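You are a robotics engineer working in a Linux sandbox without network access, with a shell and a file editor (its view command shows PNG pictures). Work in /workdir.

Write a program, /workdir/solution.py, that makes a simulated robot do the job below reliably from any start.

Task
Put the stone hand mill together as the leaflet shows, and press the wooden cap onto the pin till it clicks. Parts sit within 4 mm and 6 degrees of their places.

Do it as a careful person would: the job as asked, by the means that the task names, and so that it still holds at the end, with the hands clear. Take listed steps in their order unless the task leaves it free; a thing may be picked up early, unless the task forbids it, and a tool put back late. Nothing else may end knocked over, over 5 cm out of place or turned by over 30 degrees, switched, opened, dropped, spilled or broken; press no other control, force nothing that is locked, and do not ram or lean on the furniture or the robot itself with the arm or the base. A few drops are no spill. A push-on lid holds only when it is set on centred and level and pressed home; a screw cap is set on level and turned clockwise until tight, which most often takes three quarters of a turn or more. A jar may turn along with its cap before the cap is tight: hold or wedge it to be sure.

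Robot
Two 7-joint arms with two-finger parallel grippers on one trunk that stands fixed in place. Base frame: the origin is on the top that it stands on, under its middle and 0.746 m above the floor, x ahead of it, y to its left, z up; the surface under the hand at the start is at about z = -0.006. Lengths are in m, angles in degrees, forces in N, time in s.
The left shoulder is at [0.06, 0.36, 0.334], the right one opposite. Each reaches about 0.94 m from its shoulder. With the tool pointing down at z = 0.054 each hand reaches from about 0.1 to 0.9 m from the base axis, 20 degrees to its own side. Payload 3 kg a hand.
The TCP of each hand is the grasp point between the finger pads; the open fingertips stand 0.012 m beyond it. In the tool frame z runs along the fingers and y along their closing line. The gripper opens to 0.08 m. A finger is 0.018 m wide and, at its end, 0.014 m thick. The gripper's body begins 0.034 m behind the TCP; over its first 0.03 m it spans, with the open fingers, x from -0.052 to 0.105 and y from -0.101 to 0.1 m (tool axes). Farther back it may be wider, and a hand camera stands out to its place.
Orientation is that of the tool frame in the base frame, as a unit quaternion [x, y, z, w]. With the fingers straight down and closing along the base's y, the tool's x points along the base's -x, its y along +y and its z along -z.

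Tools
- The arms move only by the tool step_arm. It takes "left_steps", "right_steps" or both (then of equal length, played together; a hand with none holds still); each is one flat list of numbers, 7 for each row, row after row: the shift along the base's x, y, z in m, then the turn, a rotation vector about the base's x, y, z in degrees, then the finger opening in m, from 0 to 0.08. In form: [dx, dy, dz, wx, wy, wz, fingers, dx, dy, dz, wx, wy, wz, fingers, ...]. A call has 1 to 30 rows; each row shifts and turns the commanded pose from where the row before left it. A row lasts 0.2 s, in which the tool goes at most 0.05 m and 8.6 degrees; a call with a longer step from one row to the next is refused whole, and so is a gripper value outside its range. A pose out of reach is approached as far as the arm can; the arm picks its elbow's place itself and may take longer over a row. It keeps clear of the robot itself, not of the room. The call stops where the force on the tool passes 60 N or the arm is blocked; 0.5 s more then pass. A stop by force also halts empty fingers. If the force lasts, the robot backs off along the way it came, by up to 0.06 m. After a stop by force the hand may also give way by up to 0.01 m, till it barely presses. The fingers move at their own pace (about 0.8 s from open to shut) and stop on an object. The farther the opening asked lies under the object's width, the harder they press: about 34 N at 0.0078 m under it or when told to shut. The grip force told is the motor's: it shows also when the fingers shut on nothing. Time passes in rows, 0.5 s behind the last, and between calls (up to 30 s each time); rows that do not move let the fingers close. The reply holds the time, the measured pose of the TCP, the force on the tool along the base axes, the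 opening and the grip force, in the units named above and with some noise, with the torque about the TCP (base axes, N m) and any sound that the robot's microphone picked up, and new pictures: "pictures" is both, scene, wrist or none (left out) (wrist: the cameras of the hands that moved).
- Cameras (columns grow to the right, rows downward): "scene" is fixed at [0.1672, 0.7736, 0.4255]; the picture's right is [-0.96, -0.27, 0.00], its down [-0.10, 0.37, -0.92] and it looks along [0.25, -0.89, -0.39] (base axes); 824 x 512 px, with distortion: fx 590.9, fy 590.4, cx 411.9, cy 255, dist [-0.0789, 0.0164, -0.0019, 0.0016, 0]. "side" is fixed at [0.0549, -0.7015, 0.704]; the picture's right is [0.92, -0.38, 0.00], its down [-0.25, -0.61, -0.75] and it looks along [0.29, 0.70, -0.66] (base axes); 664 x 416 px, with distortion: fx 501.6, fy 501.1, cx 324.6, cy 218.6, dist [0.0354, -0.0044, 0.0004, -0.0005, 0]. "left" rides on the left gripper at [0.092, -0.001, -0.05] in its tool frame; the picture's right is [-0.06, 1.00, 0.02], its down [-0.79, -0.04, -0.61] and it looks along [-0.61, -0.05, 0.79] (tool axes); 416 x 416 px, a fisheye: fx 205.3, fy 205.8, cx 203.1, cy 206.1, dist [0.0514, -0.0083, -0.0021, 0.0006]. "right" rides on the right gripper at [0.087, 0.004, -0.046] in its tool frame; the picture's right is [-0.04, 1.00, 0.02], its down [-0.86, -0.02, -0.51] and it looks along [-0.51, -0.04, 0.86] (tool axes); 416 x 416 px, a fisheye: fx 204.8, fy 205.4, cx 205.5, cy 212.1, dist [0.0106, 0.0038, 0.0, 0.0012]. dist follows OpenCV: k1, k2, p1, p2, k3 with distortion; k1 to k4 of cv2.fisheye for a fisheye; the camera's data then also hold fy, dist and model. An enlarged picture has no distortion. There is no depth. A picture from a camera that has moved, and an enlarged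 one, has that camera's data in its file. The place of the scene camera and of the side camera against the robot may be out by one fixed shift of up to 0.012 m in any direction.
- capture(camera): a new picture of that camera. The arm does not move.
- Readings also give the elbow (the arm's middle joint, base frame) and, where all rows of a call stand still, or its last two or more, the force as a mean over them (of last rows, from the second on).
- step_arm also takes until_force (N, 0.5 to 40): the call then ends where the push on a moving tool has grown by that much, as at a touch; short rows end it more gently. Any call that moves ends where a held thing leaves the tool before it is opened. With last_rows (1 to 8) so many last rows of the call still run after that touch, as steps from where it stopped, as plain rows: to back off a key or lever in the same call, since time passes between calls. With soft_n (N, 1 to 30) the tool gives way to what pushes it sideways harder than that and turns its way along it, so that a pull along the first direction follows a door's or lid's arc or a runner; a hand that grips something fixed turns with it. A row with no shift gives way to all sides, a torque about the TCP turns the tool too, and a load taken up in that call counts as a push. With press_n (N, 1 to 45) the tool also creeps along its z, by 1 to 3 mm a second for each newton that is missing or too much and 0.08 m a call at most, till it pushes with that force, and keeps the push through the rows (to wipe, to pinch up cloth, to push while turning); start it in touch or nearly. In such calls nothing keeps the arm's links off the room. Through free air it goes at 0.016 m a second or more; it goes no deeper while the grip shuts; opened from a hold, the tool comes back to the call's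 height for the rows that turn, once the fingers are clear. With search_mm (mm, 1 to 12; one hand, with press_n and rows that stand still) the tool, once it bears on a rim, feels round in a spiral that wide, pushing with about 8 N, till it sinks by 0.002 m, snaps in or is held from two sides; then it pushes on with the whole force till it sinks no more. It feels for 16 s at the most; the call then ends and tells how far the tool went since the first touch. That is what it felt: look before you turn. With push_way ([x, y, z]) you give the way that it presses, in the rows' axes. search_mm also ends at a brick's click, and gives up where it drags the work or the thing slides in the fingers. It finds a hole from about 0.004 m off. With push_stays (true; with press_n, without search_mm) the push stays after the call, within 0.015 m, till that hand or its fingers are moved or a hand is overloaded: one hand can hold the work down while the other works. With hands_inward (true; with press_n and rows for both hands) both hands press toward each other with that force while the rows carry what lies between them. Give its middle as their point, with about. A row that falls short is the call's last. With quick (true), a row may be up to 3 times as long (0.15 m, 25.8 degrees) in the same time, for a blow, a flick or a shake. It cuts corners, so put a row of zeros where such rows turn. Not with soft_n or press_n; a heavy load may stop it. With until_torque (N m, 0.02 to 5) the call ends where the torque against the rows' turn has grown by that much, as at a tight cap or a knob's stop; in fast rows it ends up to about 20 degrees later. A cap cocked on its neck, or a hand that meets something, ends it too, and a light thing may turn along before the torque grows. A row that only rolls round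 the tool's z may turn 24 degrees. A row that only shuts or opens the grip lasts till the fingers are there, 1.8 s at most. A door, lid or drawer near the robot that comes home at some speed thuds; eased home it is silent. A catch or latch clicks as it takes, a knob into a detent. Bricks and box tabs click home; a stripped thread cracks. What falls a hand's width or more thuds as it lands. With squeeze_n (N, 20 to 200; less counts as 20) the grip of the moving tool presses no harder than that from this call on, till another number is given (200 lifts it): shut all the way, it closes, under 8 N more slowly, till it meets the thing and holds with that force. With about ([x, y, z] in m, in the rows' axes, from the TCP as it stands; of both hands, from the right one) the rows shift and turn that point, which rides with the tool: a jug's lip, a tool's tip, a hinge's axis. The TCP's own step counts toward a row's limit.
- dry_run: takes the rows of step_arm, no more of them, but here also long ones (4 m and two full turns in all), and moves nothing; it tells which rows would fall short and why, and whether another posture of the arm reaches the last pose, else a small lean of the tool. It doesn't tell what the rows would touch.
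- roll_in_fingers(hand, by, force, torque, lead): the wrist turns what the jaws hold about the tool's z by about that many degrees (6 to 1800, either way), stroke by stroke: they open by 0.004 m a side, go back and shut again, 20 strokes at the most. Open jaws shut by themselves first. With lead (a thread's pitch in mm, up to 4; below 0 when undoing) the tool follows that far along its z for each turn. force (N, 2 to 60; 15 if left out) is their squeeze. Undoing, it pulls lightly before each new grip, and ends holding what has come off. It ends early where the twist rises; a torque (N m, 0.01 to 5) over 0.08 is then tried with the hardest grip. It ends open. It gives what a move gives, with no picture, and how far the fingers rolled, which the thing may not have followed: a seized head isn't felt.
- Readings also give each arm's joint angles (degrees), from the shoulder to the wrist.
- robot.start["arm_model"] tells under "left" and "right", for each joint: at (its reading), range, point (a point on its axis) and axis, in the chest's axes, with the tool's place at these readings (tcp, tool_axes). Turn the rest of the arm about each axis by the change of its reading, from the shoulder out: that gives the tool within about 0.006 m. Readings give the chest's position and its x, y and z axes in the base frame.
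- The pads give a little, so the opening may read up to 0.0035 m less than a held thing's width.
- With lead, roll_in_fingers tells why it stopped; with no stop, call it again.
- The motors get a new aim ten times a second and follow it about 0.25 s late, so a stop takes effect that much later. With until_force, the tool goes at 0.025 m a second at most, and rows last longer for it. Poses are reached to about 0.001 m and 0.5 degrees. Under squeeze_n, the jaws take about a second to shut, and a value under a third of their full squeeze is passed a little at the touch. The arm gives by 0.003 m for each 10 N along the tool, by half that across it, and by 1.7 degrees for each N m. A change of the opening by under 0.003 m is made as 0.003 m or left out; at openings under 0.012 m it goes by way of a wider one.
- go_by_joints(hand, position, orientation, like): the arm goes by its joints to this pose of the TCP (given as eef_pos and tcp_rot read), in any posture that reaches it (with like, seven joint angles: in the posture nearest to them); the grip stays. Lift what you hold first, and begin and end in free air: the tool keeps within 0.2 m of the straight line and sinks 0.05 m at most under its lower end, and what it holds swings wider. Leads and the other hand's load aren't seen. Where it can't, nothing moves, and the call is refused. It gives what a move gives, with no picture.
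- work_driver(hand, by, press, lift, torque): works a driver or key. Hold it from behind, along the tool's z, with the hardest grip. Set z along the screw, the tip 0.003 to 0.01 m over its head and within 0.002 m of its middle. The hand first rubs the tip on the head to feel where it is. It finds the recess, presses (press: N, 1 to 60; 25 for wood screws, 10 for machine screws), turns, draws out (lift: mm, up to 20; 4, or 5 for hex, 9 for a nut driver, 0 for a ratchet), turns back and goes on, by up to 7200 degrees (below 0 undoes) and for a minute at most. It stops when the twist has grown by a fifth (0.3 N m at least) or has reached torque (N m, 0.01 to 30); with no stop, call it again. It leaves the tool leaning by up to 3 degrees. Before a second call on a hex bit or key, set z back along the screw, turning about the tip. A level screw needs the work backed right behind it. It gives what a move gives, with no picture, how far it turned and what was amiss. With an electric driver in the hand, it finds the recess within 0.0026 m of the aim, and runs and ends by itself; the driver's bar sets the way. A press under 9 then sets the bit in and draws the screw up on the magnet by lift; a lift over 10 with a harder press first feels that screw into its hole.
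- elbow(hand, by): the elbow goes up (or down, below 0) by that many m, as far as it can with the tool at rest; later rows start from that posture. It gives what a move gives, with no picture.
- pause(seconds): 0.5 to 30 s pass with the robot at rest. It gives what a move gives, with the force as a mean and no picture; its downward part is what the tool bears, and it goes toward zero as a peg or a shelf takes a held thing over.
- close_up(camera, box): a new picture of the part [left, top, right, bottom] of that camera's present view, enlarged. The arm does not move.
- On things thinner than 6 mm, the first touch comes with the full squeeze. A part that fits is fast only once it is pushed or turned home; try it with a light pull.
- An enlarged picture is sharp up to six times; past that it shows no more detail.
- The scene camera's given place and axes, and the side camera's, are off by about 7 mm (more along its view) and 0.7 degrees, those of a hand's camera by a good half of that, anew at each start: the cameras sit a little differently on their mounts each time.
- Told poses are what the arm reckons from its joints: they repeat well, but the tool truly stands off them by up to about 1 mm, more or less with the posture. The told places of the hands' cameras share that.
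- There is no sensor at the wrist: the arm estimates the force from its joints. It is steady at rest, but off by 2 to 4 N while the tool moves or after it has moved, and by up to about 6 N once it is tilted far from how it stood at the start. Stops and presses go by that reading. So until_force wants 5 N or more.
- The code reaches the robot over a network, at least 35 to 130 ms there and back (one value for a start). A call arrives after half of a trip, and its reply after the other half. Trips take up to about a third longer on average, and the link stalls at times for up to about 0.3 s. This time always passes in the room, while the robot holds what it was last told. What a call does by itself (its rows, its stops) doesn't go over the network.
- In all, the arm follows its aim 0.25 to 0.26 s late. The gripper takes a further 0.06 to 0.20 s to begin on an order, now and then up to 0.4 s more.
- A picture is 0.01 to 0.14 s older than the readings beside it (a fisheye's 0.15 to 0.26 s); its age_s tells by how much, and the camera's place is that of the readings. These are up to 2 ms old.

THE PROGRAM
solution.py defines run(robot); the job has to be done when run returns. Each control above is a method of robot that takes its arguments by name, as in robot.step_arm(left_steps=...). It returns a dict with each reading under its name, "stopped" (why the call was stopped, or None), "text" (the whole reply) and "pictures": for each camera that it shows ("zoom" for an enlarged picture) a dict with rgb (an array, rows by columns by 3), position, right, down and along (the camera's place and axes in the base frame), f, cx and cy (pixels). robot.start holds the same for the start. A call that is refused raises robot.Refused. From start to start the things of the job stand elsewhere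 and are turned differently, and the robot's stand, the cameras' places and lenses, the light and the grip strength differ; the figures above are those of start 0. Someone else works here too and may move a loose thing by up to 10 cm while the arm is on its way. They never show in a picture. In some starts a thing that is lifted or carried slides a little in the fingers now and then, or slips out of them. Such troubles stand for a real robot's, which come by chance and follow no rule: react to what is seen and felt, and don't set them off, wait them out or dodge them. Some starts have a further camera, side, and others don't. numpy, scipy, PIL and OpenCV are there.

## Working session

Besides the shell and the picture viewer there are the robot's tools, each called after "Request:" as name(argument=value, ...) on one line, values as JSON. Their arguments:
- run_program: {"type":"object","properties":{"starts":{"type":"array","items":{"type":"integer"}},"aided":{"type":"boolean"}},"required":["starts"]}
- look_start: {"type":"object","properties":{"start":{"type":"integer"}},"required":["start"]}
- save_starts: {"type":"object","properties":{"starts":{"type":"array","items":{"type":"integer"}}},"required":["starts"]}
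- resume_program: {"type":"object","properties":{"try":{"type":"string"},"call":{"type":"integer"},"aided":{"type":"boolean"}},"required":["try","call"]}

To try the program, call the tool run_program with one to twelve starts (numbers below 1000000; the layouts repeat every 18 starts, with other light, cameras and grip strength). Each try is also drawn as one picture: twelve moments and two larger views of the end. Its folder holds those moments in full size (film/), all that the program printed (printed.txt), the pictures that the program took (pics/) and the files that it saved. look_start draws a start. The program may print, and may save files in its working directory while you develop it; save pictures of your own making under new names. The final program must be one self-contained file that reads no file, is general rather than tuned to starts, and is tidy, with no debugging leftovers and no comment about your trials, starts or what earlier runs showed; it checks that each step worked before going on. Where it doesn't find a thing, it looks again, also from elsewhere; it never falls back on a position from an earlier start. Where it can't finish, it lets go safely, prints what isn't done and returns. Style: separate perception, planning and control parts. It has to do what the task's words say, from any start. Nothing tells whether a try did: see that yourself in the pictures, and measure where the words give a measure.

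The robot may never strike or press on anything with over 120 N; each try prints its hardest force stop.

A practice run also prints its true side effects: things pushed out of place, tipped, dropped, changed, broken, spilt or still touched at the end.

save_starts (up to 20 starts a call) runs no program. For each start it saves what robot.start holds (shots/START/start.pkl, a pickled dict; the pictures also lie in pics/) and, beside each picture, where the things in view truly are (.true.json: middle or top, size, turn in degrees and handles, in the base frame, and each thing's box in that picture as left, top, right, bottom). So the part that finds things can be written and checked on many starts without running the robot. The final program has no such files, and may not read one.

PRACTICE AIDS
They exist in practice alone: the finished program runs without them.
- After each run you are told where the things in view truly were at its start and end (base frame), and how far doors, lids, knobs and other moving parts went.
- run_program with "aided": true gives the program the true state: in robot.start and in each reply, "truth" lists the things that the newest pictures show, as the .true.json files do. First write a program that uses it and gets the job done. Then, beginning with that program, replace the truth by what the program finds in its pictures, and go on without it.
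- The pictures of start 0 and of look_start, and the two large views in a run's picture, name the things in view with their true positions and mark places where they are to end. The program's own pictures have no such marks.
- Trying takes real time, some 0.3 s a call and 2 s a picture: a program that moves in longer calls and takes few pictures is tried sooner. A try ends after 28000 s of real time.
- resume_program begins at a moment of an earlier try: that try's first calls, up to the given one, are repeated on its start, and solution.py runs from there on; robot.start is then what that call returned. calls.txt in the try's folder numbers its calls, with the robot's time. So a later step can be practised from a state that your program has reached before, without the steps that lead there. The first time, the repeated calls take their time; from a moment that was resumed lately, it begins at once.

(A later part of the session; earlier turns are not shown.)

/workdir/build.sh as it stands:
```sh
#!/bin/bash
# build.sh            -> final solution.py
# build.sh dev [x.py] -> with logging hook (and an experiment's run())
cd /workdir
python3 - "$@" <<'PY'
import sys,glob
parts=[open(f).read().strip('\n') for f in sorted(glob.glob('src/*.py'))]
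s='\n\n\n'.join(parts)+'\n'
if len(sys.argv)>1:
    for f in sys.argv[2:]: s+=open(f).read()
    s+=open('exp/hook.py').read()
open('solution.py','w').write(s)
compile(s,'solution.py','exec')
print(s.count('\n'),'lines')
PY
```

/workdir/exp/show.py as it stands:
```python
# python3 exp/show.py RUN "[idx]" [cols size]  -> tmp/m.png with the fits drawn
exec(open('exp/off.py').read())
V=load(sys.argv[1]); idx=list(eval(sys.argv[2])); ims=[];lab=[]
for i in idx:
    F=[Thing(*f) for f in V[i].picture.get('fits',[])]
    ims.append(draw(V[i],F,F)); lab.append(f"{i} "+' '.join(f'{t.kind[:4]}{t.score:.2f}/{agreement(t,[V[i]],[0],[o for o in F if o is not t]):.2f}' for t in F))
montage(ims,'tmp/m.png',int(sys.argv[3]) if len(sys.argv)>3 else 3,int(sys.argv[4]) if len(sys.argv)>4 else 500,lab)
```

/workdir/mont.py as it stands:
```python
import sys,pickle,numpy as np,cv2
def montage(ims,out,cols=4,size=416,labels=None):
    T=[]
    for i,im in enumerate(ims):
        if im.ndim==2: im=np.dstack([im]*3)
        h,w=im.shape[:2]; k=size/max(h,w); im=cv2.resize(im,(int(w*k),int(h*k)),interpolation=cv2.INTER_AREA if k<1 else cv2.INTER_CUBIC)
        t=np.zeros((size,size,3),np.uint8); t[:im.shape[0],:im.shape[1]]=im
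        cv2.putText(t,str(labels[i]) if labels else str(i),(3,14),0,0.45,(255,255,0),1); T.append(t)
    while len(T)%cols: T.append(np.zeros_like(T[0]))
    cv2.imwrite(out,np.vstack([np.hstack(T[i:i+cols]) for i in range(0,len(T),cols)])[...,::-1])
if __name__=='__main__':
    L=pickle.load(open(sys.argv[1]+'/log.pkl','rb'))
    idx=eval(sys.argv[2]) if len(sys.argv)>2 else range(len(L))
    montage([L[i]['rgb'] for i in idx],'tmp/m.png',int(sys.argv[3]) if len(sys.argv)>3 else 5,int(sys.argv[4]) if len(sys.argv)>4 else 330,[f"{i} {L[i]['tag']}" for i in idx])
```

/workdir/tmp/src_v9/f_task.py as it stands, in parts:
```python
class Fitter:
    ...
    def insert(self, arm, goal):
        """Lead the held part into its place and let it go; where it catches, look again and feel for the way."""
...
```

Request:
run_program(starts=[120,121,122,123,124,125,126,127,128,129,130,131])

```text
start 120: the program ran to its end; ended at 939 s after 593 calls; force stops 0; side effects: none; picture: runs/046_start120/film.png
truly, at the start (base frame, m): stone mill base middle [0.32, 0.05, 0.023], turned -94.0 degrees; steel pivot pin middle [0.375, -0.118, 0.037], turned -109.0 degrees; upper millstone middle [0.337, 0.292, 0.02], turned -42.0 degrees; wooden bridge middle [0.476, -0.179, 0.004], turned 90.0 degrees; wooden mill handle middle [0.266, -0.312, 0.006], turned 28.0 degrees; wooden pin cap middle [0.436, -0.287, 0.006], turned 65.0 degrees; hand mill leaflet middle [0.584, 0.145, 0.128], turned -79.0 degrees; beech socket board middle [0.336, -0.166, 0.007], turned -84.0 degrees; square beech board middle [0.305, 0.302, 0.0], turned -103.0 degrees
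truly, at the end (base frame, m): stone mill base middle [0.249, 0.061, 0.023], turned -92.0 degrees; steel pivot pin middle [0.249, 0.062, 0.06], turned -92.0 degrees; upper millstone middle [0.249, 0.06, 0.06], turned -106.0 degrees; wooden bridge middle [0.249, 0.061, 0.074], turned 74.0 degrees; wooden mill handle middle [0.296, 0.047, 0.098], turned -10.0 degrees; wooden pin cap middle [0.249, 0.062, 0.094], turned 139.0 degrees
Trouble: the base is not where it was.
Trouble: the base has moved.
The mill is assembled.

start 121: the program ran to its end; ended at 760 s after 488 calls; force stops 0; side effects: none; picture: runs/046_start121/film.png
truly, at the start (base frame, m): stone mill base middle [0.264, 0.031, 0.02], turned -107.0 degrees; steel pivot pin middle [0.308, -0.198, 0.033], turned 146.0 degrees; upper millstone middle [0.344, 0.256, 0.016], turned -105.0 degrees; wooden bridge middle [0.379, -0.174, 0.004], turned 65.0 degrees; wooden mill handle middle [0.352, -0.286, 0.036], turned -1.0 degrees; wooden pin cap middle [0.131, -0.239, 0.003], turned 106.0 degrees; hand mill leaflet middle [0.573, 0.026, 0.125], turned -96.0 degrees; beech socket board middle [0.257, -0.232, 0.004], turned -101.0 degrees; square beech board middle [0.313, 0.255, -0.003], turned -95.0 degrees
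truly, at the end (base frame, m): stone mill base middle [0.266, 0.031, 0.02], turned -106.0 degrees; steel pivot pin middle [0.266, 0.031, 0.056], turned 135.0 degrees; upper millstone middle [0.265, 0.032, 0.057], turned -119.0 degrees; wooden bridge middle [0.266, 0.031, 0.07], turned 61.0 degrees; wooden mill handle middle [0.308, 0.009, 0.094], turned 16.0 degrees; wooden pin cap middle [0.266, 0.031, 0.091], turned -2.0 degrees
Trouble: the left arm cannot get to its work.
The mill is assembled.

start 122: the program ran to its end; ended at 880 s after 561 calls; force stops 0; side effects: none; picture: runs/046_start122/film.png
truly, at the start (base frame, m): stone mill base middle [0.284, 0.018, 0.02], turned -97.0 degrees; steel pivot pin middle [0.301, -0.179, 0.034], turned -122.0 degrees; upper millstone middle [0.253, 0.27, 0.016], turned -62.0 degrees; wooden bridge middle [0.165, -0.208, 0.006], turned 34.0 degrees; wooden mill handle middle [0.42, -0.173, 0.037], turned -137.0 degrees; wooden pin cap middle [0.34, -0.21, 0.013], turned -100.0 degrees; hand mill leaflet middle [0.564, 0.022, 0.125], turned -89.0 degrees; square beech board middle [0.284, 0.234, -0.003], turned -75.0 degrees
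truly, at the end (base frame, m): stone mill base middle [0.285, 0.017, 0.02], turned -97.0 degrees; steel pivot pin middle [0.285, 0.017, 0.057], turned -108.0 degrees; upper millstone middle [0.285, 0.017, 0.058], turned -120.0 degrees; wooden bridge middle [0.285, 0.017, 0.071], turned -120.0 degrees; wooden mill handle middle [0.327, -0.008, 0.096], turned -109.0 degrees; wooden pin cap middle [0.286, 0.017, 0.093], turned -67.0 degrees
Trouble: the bridge is no longer where it was.
The mill is assembled.

start 123: the program ran to its end; ended at 683 s after 425 calls; force stops 0; side effects: none; picture: runs/046_start123/film.png
truly, at the start (base frame, m): stone mill base middle [0.318, 0.037, 0.019], turned -92.0 degrees; steel pivot pin middle [0.336, -0.158, 0.032], turned -104.0 degrees; upper millstone middle [0.305, 0.274, 0.016], turned 29.0 degrees; wooden bridge middle [0.22, -0.158, 0.01], turned -71.0 degrees; wooden mill handle middle [0.247, -0.316, 0.035], turned -165.0 degrees; wooden pin cap middle [0.295, -0.125, 0.012], turned -145.0 degrees; hand mill leaflet middle [0.585, -0.014, 0.125], turned -84.0 degrees; square beech board middle [0.329, 0.248, -0.003], turned -82.0 degrees; beech socket board middle [0.308, -0.184, 0.004], turned -74.0 degrees
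truly, at the end (base frame, m): stone mill base middle [0.317, 0.038, 0.019], turned -92.0 degrees; steel pivot pin middle [0.317, 0.037, 0.055], turned -79.0 degrees; upper millstone middle [0.318, 0.037, 0.055], turned 47.0 degrees; wooden bridge middle [0.317, 0.037, 0.068], turned -132.0 degrees; wooden mill handle middle [0.284, 0.069, 0.091], turned 96.0 degrees; wooden pin cap middle [0.318, 0.037, 0.088], turned -130.0 degrees
The mill is assembled.

start 124: the program ran to its end; ended at 821 s after 500 calls; force stops 0; side effects: none; picture: runs/046_start124/film.png
truly, at the start (base frame, m): stone mill base middle [0.324, 0.065, 0.023], turned -85.0 degrees; steel pivot pin middle [0.368, -0.123, 0.037], turned 159.0 degrees; upper millstone middle [0.315, 0.29, 0.019], turned 138.0 degrees; wooden bridge middle [0.235, -0.188, 0.011], turned 127.0 degrees; wooden mill handle middle [0.333, -0.296, 0.05], turned -118.0 degrees; wooden pin cap middle [0.409, -0.083, 0.005], turned -179.0 degrees; hand mill leaflet middle [0.586, 0.076, 0.127], turned -87.0 degrees; square beech board middle [0.302, 0.269, -0.001], turned -80.0 degrees; beech socket board middle [0.362, -0.209, 0.006], turned -48.0 degrees
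truly, at the end (base frame, m): stone mill base middle [0.324, 0.065, 0.023], turned -85.0 degrees; steel pivot pin middle [0.324, 0.065, 0.061], turned -168.0 degrees; upper millstone middle [0.323, 0.065, 0.061], turned 61.0 degrees; wooden bridge middle [0.324, 0.065, 0.075], turned 60.0 degrees; wooden mill handle middle [0.28, 0.089, 0.1], turned -85.0 degrees; wooden pin cap middle [0.324, 0.065, 0.096], turned -170.0 degrees
Trouble: the cap is no longer where it was.
The mill is assembled.

start 125: the program ran to its end; ended at 898 s after 565 calls; force stops 0; side effects: none; picture: runs/046_start125/film.png
truly, at the start (base frame, m): stone mill base middle [0.28, -0.225, 0.024], turned -115.0 degrees; steel pivot pin middle [0.31, -0.447, 0.037], turned -67.0 degrees; upper millstone middle [0.265, -0.005, 0.02], turned -155.0 degrees; wooden bridge middle [0.131, -0.567, 0.004], turned 137.0 degrees; wooden mill handle middle [0.374, -0.411, 0.041], turned -32.0 degrees; wooden pin cap middle [0.271, -0.552, 0.016], turned -45.0 degrees; hand mill leaflet middle [0.558, -0.29, 0.127], turned -90.0 degrees; beech socket board middle [0.268, -0.496, 0.007], turned -85.0 degrees; square beech board middle [0.285, -0.004, 0.0], turned -97.0 degrees
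truly, at the end (base frame, m): stone mill base middle [0.28, -0.225, 0.024], turned -115.0 degrees; steel pivot pin middle [0.281, -0.225, 0.061], turned -27.0 degrees; upper millstone middle [0.281, -0.224, 0.062], turned 138.0 degrees; wooden bridge middle [0.281, -0.225, 0.076], turned -42.0 degrees; wooden mill handle middle [0.247, -0.26, 0.101], turned -46.0 degrees; wooden pin cap middle [0.281, -0.225, 0.096], turned 42.0 degrees
Trouble: the cap is no longer where it was.
The mill is assembled.

start 126: the program ran to its end; ended at 668 s after 435 calls; force stops 0; side effects: none; picture: runs/046_start126/film.png
truly, at the start (base frame, m): stone mill base middle [0.261, -0.005, 0.023], turned -85.0 degrees; steel pivot pin middle [0.331, -0.197, 0.036], turned 139.0 degrees; upper millstone middle [0.307, 0.229, 0.019], turned 143.0 degrees; wooden bridge middle [0.407, -0.369, 0.003], turned -65.0 degrees; wooden mill handle middle [0.267, -0.362, 0.039], turned 145.0 degrees; wooden pin cap middle [0.423, -0.252, 0.005], turned -35.0 degrees; hand mill leaflet middle [0.569, -0.028, 0.127], turned -86.0 degrees; square beech board middle [0.271, 0.211, -0.001], turned -92.0 degrees; beech socket board middle [0.289, -0.243, 0.006], turned -87.0 degrees
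truly, at the end (base frame, m): stone mill base middle [0.262, -0.005, 0.023], turned -85.0 degrees; steel pivot pin middle [0.262, -0.005, 0.06], turned 123.0 degrees; upper millstone middle [0.261, -0.005, 0.06], turned 63.0 degrees; wooden bridge middle [0.262, -0.004, 0.074], turned 64.0 degrees; wooden mill handle middle [0.217, 0.018, 0.098], turned 49.0 degrees; wooden pin cap middle [0.262, -0.005, 0.094], turned -13.0 degrees
The mill is assembled.

start 127: the program ran to its end; ended at 808 s after 497 calls; force stops 0; side effects: none; picture: runs/046_start127/film.png
truly, at the start (base frame, m): stone mill base middle [0.354, 0.097, 0.028], turned -105.0 degrees; steel pivot pin middle [0.352, -0.1, 0.042], turned -15.0 degrees; upper millstone middle [0.339, 0.367, 0.025], turned -6.0 degrees; wooden bridge middle [0.427, -0.205, 0.014], turned -143.0 degrees; wooden mill handle middle [0.25, -0.26, 0.045], turned -156.0 degrees; wooden pin cap middle [0.191, -0.253, 0.01], turned -56.0 degrees; hand mill leaflet middle [0.584, 0.128, 0.132], turned -91.0 degrees; square beech board middle [0.328, 0.329, 0.005], turned -87.0 degrees; beech socket board middle [0.306, -0.143, 0.011], turned -92.0 degrees
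truly, at the end (base frame, m): stone mill base middle [0.354, 0.097, 0.028], turned -105.0 degrees; upper millstone middle [0.355, 0.097, 0.066], turned 57.0 degrees; wooden bridge middle [0.355, 0.097, 0.08], turned -122.0 degrees; wooden mill handle middle [0.313, 0.124, 0.105], turned 177.0 degrees; wooden pin cap middle [0.354, 0.097, 0.1], turned 170.0 degrees
The mill is assembled.

start 128: the program ran to its end; ended at 678 s after 434 calls; force stops 0; side effects: none; picture: runs/046_start128/film.png
truly, at the start (base frame, m): stone mill base middle [0.313, 0.055, 0.024], turned -93.0 degrees; steel pivot pin middle [0.342, -0.153, 0.038], turned 14.0 degrees; upper millstone middle [0.347, 0.384, 0.018], turned 26.0 degrees; wooden bridge middle [0.218, -0.122, 0.013], turned -3.0 degrees; wooden mill handle middle [0.295, -0.314, 0.042], turned 152.0 degrees; wooden pin cap middle [0.18, -0.175, 0.004], turned -154.0 degrees; hand mill leaflet middle [0.558, 0.044, 0.125], turned -97.0 degrees; beech socket board middle [0.304, -0.178, 0.005], turned -85.0 degrees; square beech board middle [0.334, 0.328, -0.003], turned -87.0 degrees
truly, at the end (base frame, m): stone mill base middle [0.314, 0.054, 0.024], turned -93.0 degrees; steel pivot pin middle [0.314, 0.054, 0.064], turned 36.0 degrees; upper millstone middle [0.314, 0.054, 0.064], turned 59.0 degrees; wooden bridge middle [0.314, 0.054, 0.08], turned -122.0 degrees; wooden mill handle middle [0.267, 0.082, 0.106], turned -178.0 degrees; wooden pin cap middle [0.315, 0.054, 0.103], turned -15.0 degrees
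The mill is assembled.

start 129: the program ran to its end; ended at 726 s after 476 calls; force stops 0; side effects: none; picture: runs/046_start129/film.png
truly, at the start (base frame, m): stone mill base middle [0.247, 0.014, 0.026], turned -81.0 degrees; steel pivot pin middle [0.346, -0.182, 0.039], turned 23.0 degrees; upper millstone middle [0.316, 0.283, 0.022], turned -88.0 degrees; wooden bridge middle [0.238, -0.354, 0.013], turned 130.0 degrees; wooden mill handle middle [0.394, -0.202, 0.042], turned -150.0 degrees; wooden pin cap middle [0.399, -0.316, 0.008], turned -78.0 degrees; hand mill leaflet middle [0.544, 0.009, 0.131], turned -90.0 degrees; square beech board middle [0.3, 0.255, 0.003], turned -96.0 degrees
truly, at the end (base frame, m): stone mill base middle [0.247, 0.013, 0.026], turned -81.0 degrees; steel pivot pin middle [0.247, 0.013, 0.062], turned 9.0 degrees; upper millstone middle [0.246, 0.013, 0.062], turned -118.0 degrees; wooden bridge middle [0.247, 0.013, 0.075], turned -119.0 degrees; wooden mill handle middle [0.288, -0.01, 0.099], turned -108.0 degrees; wooden pin cap middle [0.247, 0.013, 0.095], turned 7.0 degrees
The mill is assembled.

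start 130: the program ran to its end; ended at 837 s after 520 calls; force stops 0; side effects: none; picture: runs/046_start130/film.png
truly, at the start (base frame, m): stone mill base middle [0.278, 0.12, 0.02], turned -84.0 degrees; steel pivot pin middle [0.279, -0.118, 0.034], turned -134.0 degrees; upper millstone middle [0.262, 0.374, 0.016], turned 72.0 degrees; wooden bridge middle [0.144, -0.076, 0.006], turned 141.0 degrees; wooden mill handle middle [0.224, -0.274, 0.037], turned -64.0 degrees; wooden pin cap middle [0.324, -0.164, 0.012], turned 93.0 degrees; hand mill leaflet middle [0.515, 0.085, 0.124], turned -92.0 degrees; square beech board middle [0.308, 0.359, -0.004], turned -64.0 degrees; beech socket board middle [0.245, -0.151, 0.003], turned -108.0 degrees
truly, at the end (base frame, m): stone mill base middle [0.278, 0.12, 0.02], turned -84.0 degrees; steel pivot pin middle [0.279, 0.12, 0.058], turned -123.0 degrees; upper millstone middle [0.279, 0.12, 0.058], turned 75.0 degrees; wooden bridge middle [0.279, 0.12, 0.072], turned 76.0 degrees; wooden mill handle middle [0.231, 0.133, 0.097], turned -113.0 degrees; wooden pin cap middle [0.279, 0.12, 0.092], turned 120.0 degrees
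Trouble: the bridge slipped out of the fingers.
The mill is assembled.

start 131: the program ran to its end; ended at 4548 s after 2813 calls; force stops 0; side effects: none; picture: runs/046_start131/film.png
truly, at the start (base frame, m): stone mill base middle [0.276, 0.0, 0.028], turned -98.0 degrees; steel pivot pin middle [0.331, -0.194, 0.043], turned 146.0 degrees; upper millstone middle [0.249, 0.266, 0.024], turned 150.0 degrees; wooden bridge middle [0.412, -0.35, 0.008], turned -86.0 degrees; wooden mill handle middle [0.42, -0.226, 0.046], turned 100.0 degrees; wooden pin cap middle [0.345, -0.364, 0.009], turned -66.0 degrees; hand mill leaflet middle [0.53, 0.037, 0.13], turned -83.0 degrees; beech socket board middle [0.287, -0.246, 0.01], turned -85.0 degrees
truly, at the end (base frame, m): stone mill base middle [0.276, 0.0, 0.028], turned -98.0 degrees; steel pivot pin middle [0.277, 0.0, 0.068], turned 149.0 degrees; upper millstone middle [0.276, 0.0, 0.068], turned 46.0 degrees; wooden bridge middle [0.277, -0.001, 0.083], turned 46.0 degrees; wooden mill handle middle [0.704, -0.386, 0.01], turned -170.0 degrees; wooden pin cap middle [0.277, -0.001, 0.106], turned -57.0 degrees
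Trouble: the stone did not sit well in the fingers.
Trouble: the right arm was stopped on its way.
Trouble: the handle is not to be found.
Trouble: the handle is not to be found.
Trouble: the handle is not to be found.
Trouble: the handle is not to be found.
Trouble: the handle is not to be found.
Trouble: the handle is not to be found.
Trouble: the handle is not to be found.
Trouble: the handle is not to be found.
Trouble: the handle is not to be found.
Trouble: the handle is not to be found.
Trouble: the handle is not to be found.
Trouble: the handle is not to be found.
Trouble: the handle is not to be found.
Trouble: the handle is not to be found.
Not done: the handle is not home.
```

View /workdir/runs/046_start131/film.png

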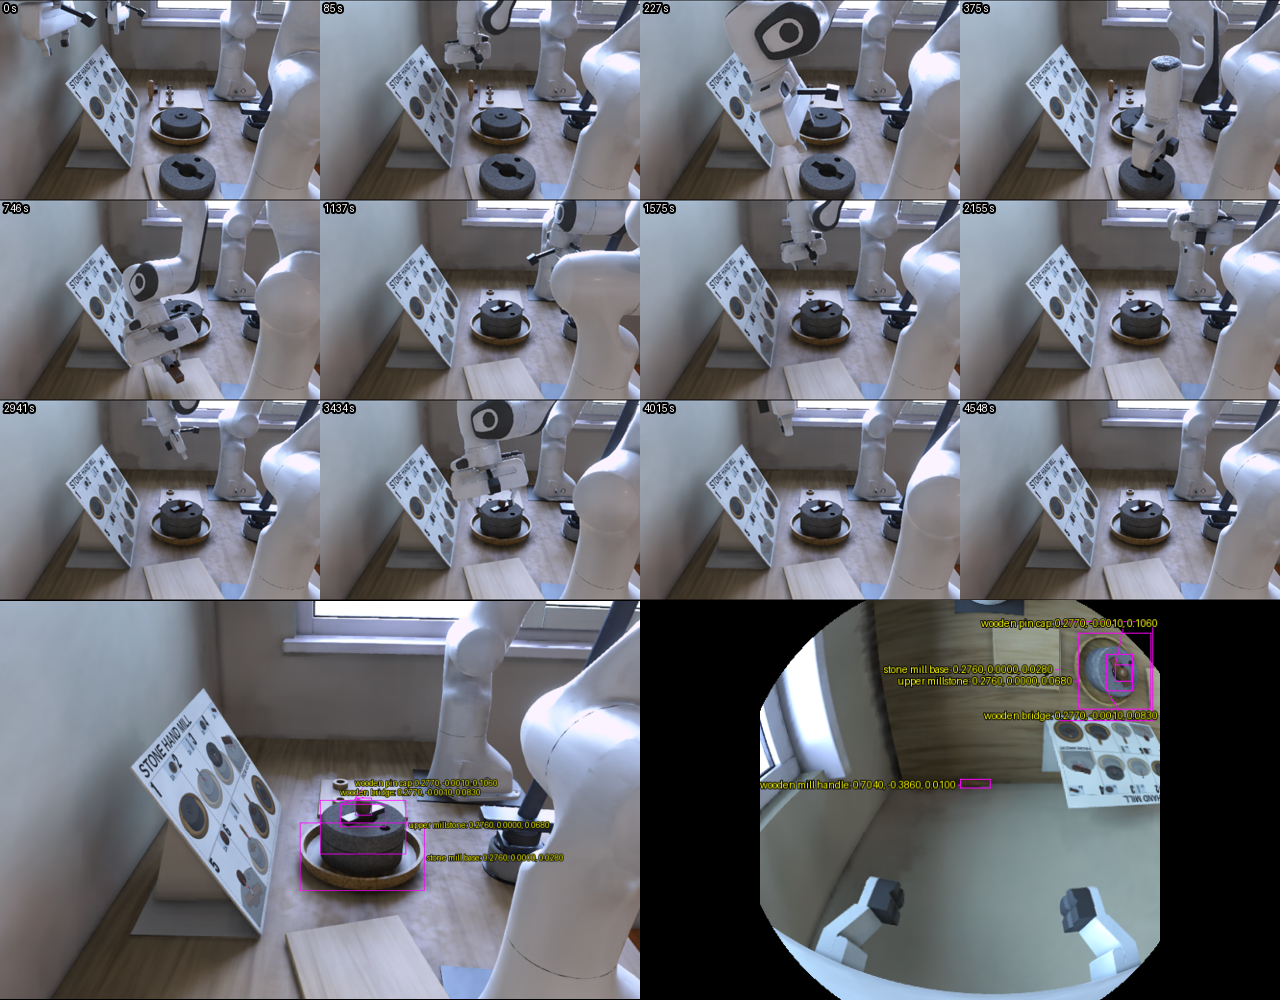

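```bash
cd /workdir && ls runs/046_start131 | head; ls runs/046_start131/pics | wc -l; grep -n -i "stop\|left the\|thud\|heard" runs/046_start131/calls.txt | cut -c1-260 | head -30; sed -n 1,4p runs/046_start131/calls.txt | cut -c1-250
```

```text
calls.txt
film
film.png
pics
printed.txt
solution.py
1436
1 0.1 s capture
2 0.2 s capture
3 1.9 s go_by_joints
4 4.3 s go_by_joints
```

```bash
cd /workdir && ls runs/046_start131/pics | grep png | sed -n '150,185p' | tr '\n' ' '; echo; awk '$2>1000 && $2<1140' runs/046_start131/calls.txt | tr '\n' ';' | cut -c1-2600
```

```text
1434_zoom.png 1437_zoom.png 1442_zoom.png 1445_zoom.png 1448_zoom.png 1451_zoom.png 1454_zoom.png 1458_zoom.png 145_left.png 1462_zoom.png 1466_zoom.png 1469_left.png 1473_left.png 1476_left.png 1479_left.png 1482_left.png 1486_left.png 1490_left.png 1494_left.png 1497_left.png 149_left.png 1501_left.png 1506_zoom.png 1509_zoom.png 1512_zoom.png 1515_zoom.png 1518_zoom.png 1521_zoom.png 1528_zoom.png 152_left.png 1531_zoom.png 1534_zoom.png 1537_zoom.png 1540_zoom.png 1544_zoom.png 1548_right.png 
602 1000.6 s step_arm;603 1001.8 s step_arm;604 1003.2 s step_arm;605 1004.6 s step_arm;606 1006.1 s step_arm;607 1008.2 s go_by_joints;608 1009.3 s pause;609 1009.4 s close_up;610 1012.1 s go_by_joints;611 1013.2 s pause;612 1013.3 s close_up;613 1015.9 s go_by_joints;614 1017.0 s pause;615 1017.1 s close_up;616 1022.3 s go_by_joints;617 1024.1 s go_by_joints;618 1025.2 s pause;619 1026.3 s pause;620 1026.4 s capture;621 1028.3 s go_by_joints;622 1029.4 s pause;623 1030.5 s pause;624 1030.6 s capture;625 1032.8 s go_by_joints;626 1034.0 s pause;627 1034.1 s capture;628 1036.2 s go_by_joints;629 1037.5 s pause;630 1037.6 s capture;631 1039.7 s go_by_joints;632 1040.8 s pause;633 1040.9 s capture;634 1042.9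 s go_by_joints;635 1044.0 s pause;636 1044.2 s capture;637 1045.8 s go_by_joints;638 1046.9 s pause;639 1048.0 s pause;640 1048.1 s capture;641 1049.6 s go_by_joints;642 1050.8 s pause;643 1050.9 s capture;644 1052.6 s go_by_joints;645 1053.8 s pause;646 1053.9 s capture;647 1055.4 s go_by_joints;648 1056.5 s pause;649 1057.7 s pause;650 1057.8 s capture;651 1077.6 s go_by_joints;652 1079.6 s go_by_joints;653 1081.5 s go_by_joints;654 1082.6 s pause;655 1083.7 s pause;656 1083.8 s close_up;657 1086.7 s go_by_joints;658 1087.8 s pause;659 1088.0 s close_up;660 1090.8 s go_by_joints;661 1091.9 s pause;662 1092.0 s close_up;663 1097.1 s go_by_joints;664 1098.2 s pause;665 1098.3 s close_up;666 1101.3 s go_by_joints;667 1102.4 s pause;668 1102.5 s close_up;669 1105.3 s go_by_joints;670 1106.5 s pause;671 1106.6 s close_up;672 1112.2 s go_by_joints;673 1113.3 s pause;674 1113.4 s close_up;675 1116.4 s go_by_joints;676 1117.5 s pause;677 1118.6 s pause;678 1118.7 s close_up;679 1121.5 s go_by_joints;680 1122.6 s pause;681 1122.7 s close_up;682 1129.6 s go_by_joints;683 1131.6 s go_by_joints;684 1132.7 s pause;685 1133.8 s pause;686 1133.9 s close_up;687 1136.4 s go_by_joints;688 1137.5 s pause;689 1137.6 s close_up;
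```

```bash
cd /workdir && awk '$1>=566 && $1<=607' runs/046_start131/calls.txt | tr '\n' ';'; cat > exp/pics.py <<'EOF'
# python3 exp/pics.py RUN first last [cols size] -> tmp/m.png
import sys,glob,os,cv2; sys.path.insert(0,'/workdir')
from mont import montage
F=sorted((int(os.path.basename(f).split('_')[0]),f) for f in glob.glob(f'/workdir/runs/{sys.argv[1]}/pics/*.png'))
F=[(n,f) for n,f in F if int(sys.argv[2])<=n<=int(sys.argv[3])]
montage([cv2.imread(f)[...,::-1].copy() for n,f in F],'/workdir/tmp/m.png',int(sys.argv[4]),int(sys.argv[5]),[str(n) for n,f in F])
EOF
python3 exp/pics.py 046_start131 575 648 6 250
```

```text
566 941.2 s close_up;567 942.3 s pause;568 942.4 s close_up;569 945.0 s go_by_joints;570 946.1 s pause;571 946.2 s close_up;572 947.3 s pause;573 947.4 s close_up;574 955.5 s step_arm;575 957.3 s go_by_joints;576 959.0 s go_by_joints;577 960.7 s go_by_joints;578 962.4 s go_by_joints;579 964.0 s step_arm;580 965.1 s pause;581 965.2 s close_up;582 966.2 s step_arm;583 972.9 s step_arm;584 974.0 s pause;585 974.1 s close_up;586 975.7 s step_arm;587 977.4 s step_arm;588 978.6 s step_arm;589 979.7 s pause;590 979.8 s close_up;591 983.2 s step_arm;592 985.1 s go_by_joints;593 986.5 s step_arm;594 988.9 s step_arm;595 990.4 s go_by_joints;596 992.0 s go_by_joints;597 994.0 s step_arm;598 995.2 s step_arm;599 996.4 s pause;600 996.5 s close_up;601 998.8 s step_arm;602 1000.6 s step_arm;603 1001.8 s step_arm;604 1003.2 s step_arm;605 1004.6 s step_arm;606 1006.1 s step_arm;607 1008.2 s go_by_joints;
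```

View /workdir/tmp/m.png

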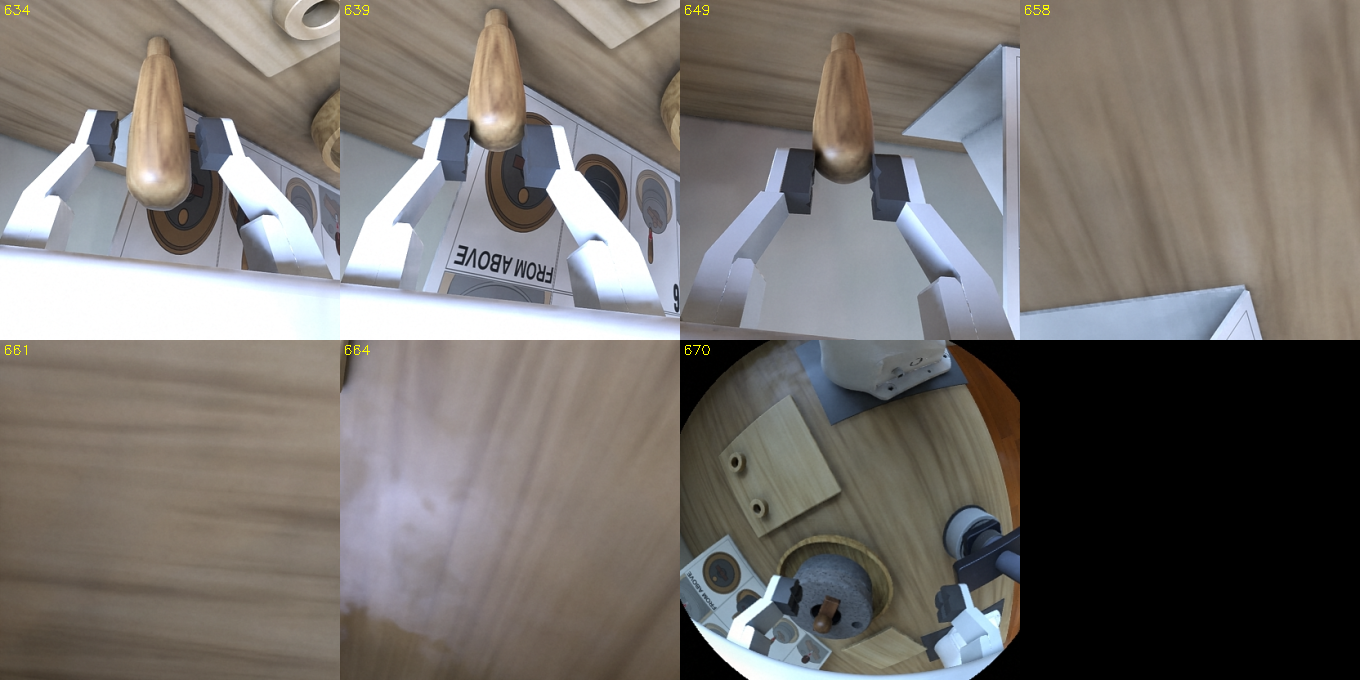

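```bash
cd /workdir && python3 exp/pics.py 046_start131 634 672 4 340
```

```text
(no output)
```

View /workdir/tmp/m.png

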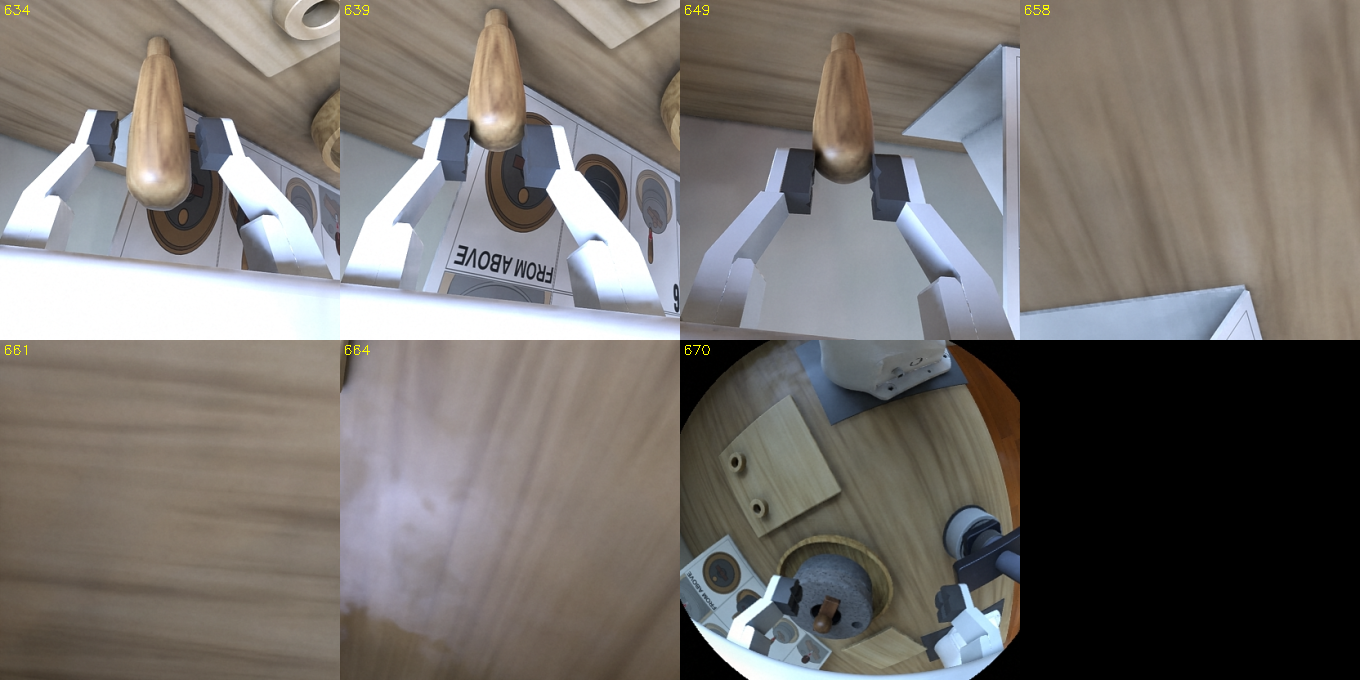

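```bash
cd /workdir && printf '\nJob.MOST_TROUBLES = 3\n' > tmp/few.py && ./build.sh dev exp/trace.py tmp/few.py && cat exp/hook.py | head -50
```

```text
2312 lines


# ---- dev hook ----
import pickle as _pickle, traceback as _tb, time as _time
_LOG = []
TAG = ['']
_vi = View.__init__
def _init(self, picture, camera, gap):
    _vi(self, picture, camera, gap)
    if picture['rgb'] is camera.lens['rgb']: return
    self.index = len(_LOG)
    _LOG.append(dict(picture, gap=gap, cam=camera, tag=TAG[0] or '/'.join(f.name for f in _tb.extract_stack()[-5:-2])))
View.__init__ = _init
_run = run
def run(robot):
    t0 = _time.process_time()
    try:
        _run(robot)
    except Exception as e:
        open('crash.txt', 'w').write(_tb.format_exc()); print('CRASH', repr(e))
    finally:
        for z in _LOG:
            c = z.pop('cam'); z['told_mount'] = c.told_mount; z['correction'] = c.correction
            z['lens'] = {k: v for k, v in c.lens.items() if k != 'rgb'}
        _pickle.dump(_LOG, open('log.pkl', 'wb'))
        import resource as _r; print('pictures', len(_LOG), 'cpu', round(_time.process_time() - t0), 'MB', _r.getrusage(0).ru_maxrss // 1024, 'of which log', sum(z['rgb'].nbytes for z in _LOG) >> 20)
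```

Request:
run_program(starts=[131], aided=true)

```text
start 131: the program ran to its end; ended at 792 s after 437 calls; force stops 0; side effects: none; picture: runs/047_start131/film.png
truly, at the start (base frame, m): stone mill base middle [0.276, 0.0, 0.028], turned -98.0 degrees; steel pivot pin middle [0.331, -0.194, 0.043], turned 146.0 degrees; upper millstone middle [0.249, 0.266, 0.024], turned 150.0 degrees; wooden bridge middle [0.412, -0.35, 0.008], turned -86.0 degrees; wooden mill handle middle [0.42, -0.226, 0.046], turned 100.0 degrees; wooden pin cap middle [0.345, -0.364, 0.009], turned -66.0 degrees; hand mill leaflet middle [0.53, 0.037, 0.13], turned -83.0 degrees; beech socket board middle [0.287, -0.246, 0.01], turned -85.0 degrees
truly, at the end (base frame, m): stone mill base middle [0.276, 0.0, 0.028], turned -98.0 degrees; steel pivot pin middle [0.276, 0.0, 0.068], turned 148.0 degrees; upper millstone middle [0.275, 0.0, 0.068], turned 61.0 degrees; wooden bridge middle [0.079, 0.262, 0.008], turned 31.0 degrees; wooden mill handle middle [0.42, -0.226, 0.046], turned 100.0 degrees; wooden pin cap middle [0.345, -0.364, 0.009], turned -66.0 degrees
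Trouble: the bridge slipped out of the fingers.
Trouble: there is no way to take hold of the bridge.
Trouble: there is no way to take hold of the bridge.
Not done: the bridge is not home.
Not done: the cap is not home.
Not done: the handle is not home.
pictures 105 cpu 238 MB 476 of which log 51
```

```bash
cd /workdir && cp tmp/final_v9.py solution.py && grep -v " ask " runs/047_start131/trace.txt | grep -n "advance\|choose\|!!\|find_held\|> lift\|set_down\|insert\|identify bridge" | cut -c1-200 | tail -50
```

```text
18:[115s c71 p19]   identify bridge([ 412.3 -348.6    7.9] y95 t90.3 q0.83) 3.1s
34:[242s c148 p40] > advance pin
35:[242s c148 p40]   choose Plan(left cost 0.1 grip 0.0 lean 0>0 final -> pin([275.8   0.4  68.9] y2 t0.0 q0.91)) 0.6s
39:[268s c159 p42] > lift left
41:[270s c163 p43]   find_held pin([ 331.2 -194.    71.8] y-5 t0.2 q0.84) 0.2s
42:[270s c163 p43] > insert left pin([275.8   0.4  68.3] y2 t0.0 q0.91)
46:[278s c170 p45]   find_held pin([284.9  -8.9 109.2] y2 t0.2 q0.75) 0.2s
51:[307s c192 p51] > advance stone
52:[307s c192 p51]   choose Plan(right cost 1.2 grip 0.0 lean 0>0 final -> stone([276.   -0.4  74.8] y62 t0.0 q0.78)) 0.3s
56:[336s c206 p53] > lift right
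58:[340s c211 p54]   find_held stone([246.7 267.3  59.5] y151 t1.4 q0.72) 0.3s
59:[340s c211 p54] > insert right stone([276.   -0.4  68.4] y62 t0.0 q0.78)
63:[348s c218 p56]   find_held stone([267.4   4.5 134.8] y62 t0.2 q0.69) 0.3s
69:[380s c241 p62] > advance stone
70:[380s c241 p62]   choose Plan(right cost 0.2 grip 0.0 lean 4>0 final -> stone([275.9   0.4  74.8] y62 t0.0 q0.79)) 0.1s
79:[427s c266 p67] > advance bridge
80:[427s c266 p67]   choose Plan(right cost 1.0 grip 0.3 lean 0>0 stage -> bridge([190.  175.2   7.6] y35 t90.0 q0.83)) 15.0s
84:[464s c277 p69] > lift right
86:[466s c282 p70]   find_held bridge([ 411.5 -349.    37.6] y95 t89.7 q0.92) 0.1s
87:[466s c282 p70] > set_down right bridge([190.  175.2   7.6] y35 t90.0 q0.83)
89:[478s c288 p71]   find_held bridge([190.3 175.9  42.4] y35 t90.2 q0.90) 0.1s
93:[498s c304 p74]   identify bridge([188.5 172.6  15.1] y39 t85.9 q0.84) 4.5s
94:[498s c304 p74] > advance bridge
95:[498s c304 p74]   choose Plan(right cost 10.7 grip 0.7 lean 55>25 stage -> bridge([240.  226.4  41. ] y69 t90.0 q0.84)) 5.0s
99:[529s c316 p76] > lift right
101:[532s c320 p77]   find_held bridge([188.3 172.6  44.5] y38 t89.3 q0.81) 0.1s
102:[532s c320 p77] > set_down right bridge([240.  226.4  41. ] y69 t90.0 q0.84)
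104:[542s c327 p78]   find_held bridge([239.9 226.4  75.4] y144 t89.7 q0.82) 0.1s
108:[571s c346 p81]   identify bridge([242.  226.2  52. ] y107 t90.0 q0.86) 4.7s
109:[571s c346 p81] > advance bridge
110:[571s c346 p81]   choose Plan(left cost 11.9 grip 0.6 lean 44>46 stage -> bridge([240.  226.4   6.5] y-34 t0.0 q0.86)) 7.3s
114:[610s c359 p83] > lift left
116:[613s c363 p84]   find_held bridge([240.9 226.7  82.2] y107 t90.0 q0.87) 0.1s
117:[613s c363 p84] > set_down left bridge([240.  226.4   6.5] y-34 t0.0 q0.86)
118:[616s c365 p84] !! the bridge slipped out of the fingers
127:[689s c408 p96]   identify bridge([ 78.5 261.7   7.4] y31 t89.4 q0.76) 2.8s
131:[704s c418 p99] > advance bridge
132:[704s c418 p99] !! there is no way to take hold of the bridge
134:[743s c426 p101]   identify bridge([ 78.4 261.6   7.5] y31 t89.4 q0.78) 2.8s
138:[757s c435 p104] > advance bridge
139:[757s c435 p104] !! there is no way to take hold of the bridge
```

```bash
cd /workdir; cat exp/trace.py
```

```text
# ---- dev trace ----
import re as _re, time as _time
np.set_printoptions(suppress=True, linewidth=200, precision=1)
_T = open('trace.txt', 'w')
_CLK = [0, 0]
def _say(*a): print(f'[{_CLK[0]:.0f}s c{_CLK[1]} p{len(_LOG) - 1}]', *a, file=_T, flush=True)
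def _d(t):
    if isinstance(t, Thing): return f"{t.kind}({t.middle * 1e3} y{heading(t.pose[:3, 0]):.0f} t{t.tilt:.1f} q{t.score:.2f})"
    if isinstance(t, Plan): return f"Plan({t.side} cost {t.cost:.1f} grip {t.grip.cost:.1f} lean {angle_between(axis(t.grip.tool), -Z):.0f}>{angle_between(axis(t.end), -Z):.0f} {'final' if t.final else 'stage' if t.grip.opening else 'DRAG'} -> {_d(t.goal)})"
    if isinstance(t, Arm): return t.side
    if isinstance(t, list) and t and isinstance(t[0], Thing): return ' '.join(_d(x) for x in t)
    if isinstance(t, (str, bool, np.bool_, float, type(None))): return str(t)
    return '.'
def _wrap(owner, name, before=False):
    f = owner[name] if isinstance(owner, dict) else getattr(owner, name)
    def g(*a, **k):
        if before: _say('>', name, *[x for x in map(_d, a) if x != '.'])
        t0 = _time.process_time(); r = f(*a, **k)
        if not before and not any(fr.name == 'identify' for fr in _tb.extract_stack()):
            _say(' ', name, _d(r), f'{_time.process_time() - t0:.1f}s')
            for x in a:
                for v in (x if isinstance(x, list) else [x]):
                    if isinstance(v, View) and isinstance(r, Thing): _LOG[v.index].setdefault('fits', []).append((r.kind, r.pose, r.scale, r.score))
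        return r
    if isinstance(owner, dict): owner[name] = g
    else: setattr(owner, name, g)
for _n in ('identify', 'refine', 'candidates', 'measure_base', 'find_board', 'find_held', 'track'):
    if _n in globals(): _wrap(globals(), _n)
for _c in (Scout, Fitter):
    for _n in list(vars(_c)):
        if _n in ('workable', 'choose'): _wrap(_c, _n)
        elif not _n.startswith('_') and _n not in ('aim', 'go', 'way_in', 'close_views', 'confirm', 'check_load', 'inspect'): _wrap(_c, _n, True)
_order = Arm.order
def _p(self, control, goal, **o):
    start = origin(self.command).copy(); t0 = self.reply['clock']
    try: _order(self, control, goal, **o)
    except self.robot.Refused as e: _say('!! refused', e); raise
    finally:
        r = self.reply; _CLK[0] = r['clock']; like = o.get('like')
        o = {k: v for k, v in o.items() if k in ('until_force', 'press_n', 'search_mm')}
        extra = ' '.join(l for l in r['text'].split('\n') if not l.startswith(('left', 'right', 'chest', 'clock', 'truth', 'stops so')))
        asked = (start if goal is None else origin(goal)) - start; err = origin(self.pose) - start - asked
        q = self.posture * self.limb.signs; sw = np.degrees(np.arcsin((turn(q[0] * Z) @ turn(q[1] * Y) @ turn(q[2] * Z))[2, 1]))
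        if like: o = f'J {r["clock"] - t0:.1f}s dq {np.abs(self.posture - like).max():.0f} {np.round(self.posture).astype(int)}'
        _say('   ', self.side[0], o or '', 'ask', asked * 1e3, 'err', err * 1e3, 'z', round(self.pose[2, 3] * 1e3, 1), 'F', np.array(r[self.side + '_wrist_force']), 'gap', round(self.gap * 1e3, 1), f'SWIVEL {sw:.0f}' if abs(sw) > 18 else '', extra.replace('the force on the tool changed by as much as was asked', 'force').split('; the commanded')[0][:230])
Arm.order = _p
_look = Arm.look
def _l(self, *a):
    v = _look(self, *a); _LOG[v.index]['arm_pose'] = self.pose; return v
Arm.look = _l
_ci = Crew.__init__
class _Counting:
    def __init__(s, r): s._r = r; s.q = {}
    def __getattr__(s, n):
        x = getattr(s._r, n)
        if n in ('start', 'Refused'): return x
        def g(**k):
            _CLK[1] += 1; r = x(**k)
            if n == 'dry_run' and 'fall short' in r['text']: _say('    dry:', r['text'][:5], r['text'].split('(', 1)[1][:110].replace('\n', ' '), s.q.get(r['text'].split()[0]))
            for sd in ('left', 'right'):
                if sd + '_joint angles' in r: s.q[sd] = np.round(r[sd + '_joint angles']).astype(int).tolist()
            return r
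        return g
Crew.__init__ = lambda self, robot: _ci(self, _Counting(robot))
Trouble.__init__ = lambda self, m: (_say('!!', m), Exception.__init__(self, m))[1]
_rep = Job.report
def _report(self):
    _pickle.dump(({k: (t.pose, t.scale) for k, t in self.scene.things.items()}, self.scene.table, self.scene.scale, self.scene.midline), open('scene.pkl', 'wb')); _rep(self)
Job.report = _report
```

```bash
cd /workdir && sed -n '/c363 p84\] > set_down/,/slipped/p' runs/047_start131/trace.txt | cut -c1-260; python3 exp/stuck.py "[('047_start131','bridge')]"; python3 exp/show.py 047_start131 "[84,94,95,96]" 4 380; grep "board" runs/047_start131/trace.txt | cut -c1-150
```

```text
[613s c363 p84] > set_down left bridge([240.  226.4   6.5] y-34 t0.0 q0.86)
[616s c364 p84]     l  ask [ -0.3   0.3 108.7] err [0.1 0.6 0.1] z 196.1 F [-1.4  0.8 -1.5] gap 21.2  
[616s c365 p84] !! the bridge slipped out of the fingers
047_start131 [0.0784 0.2616 0.0075] 89.44274431304336 1.066755586824882
1485 0
    [-24.7, -0.1, -19.7, 14.9, 22.0, 0.8, 'right', 48.9]
    [-24.7, -0.1, -19.7, 10.9, 22.0, 0.8, 'right', 55.9]
    [-25.2, 2.9, -20.2, 19.4, 22.0, 0.8, 'right', 48.9]
047_start131 None 32
[64s c51 p13]   candidates board([ 288.  -246.6    2.4] y6 t0.0 q0.62) 3.4s
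[64s c51 p13]   find_board rack([ 286.7 -247.6    2.4] y-84 t0.0 q0.44) 4.1s
[218s c138 p37]   candidates board([498.  344.3   2.4] y6 t0.0 q0.43) 3.3s
[218s c138 p37]   candidates board([495.  341.4   2.3] y6 t0.0 q0.44) 1.6s
[218s c138 p37]   find_board board([495.  341.4   2.3] y6 t0.0 q0.44) 5.6s
[654s c400 p94]   candidates board([270.  290.4   2.4] y21 t0.0 q0.45) 4.1s
[654s c400 p94]   candidates board([264.  278.4   1.9] y21 t0.0 q0.70) 1.6s
[654s c400 p94]   find_board board([264.  278.4   1.9] y21 t0.0 q0.70) 6.9s
```

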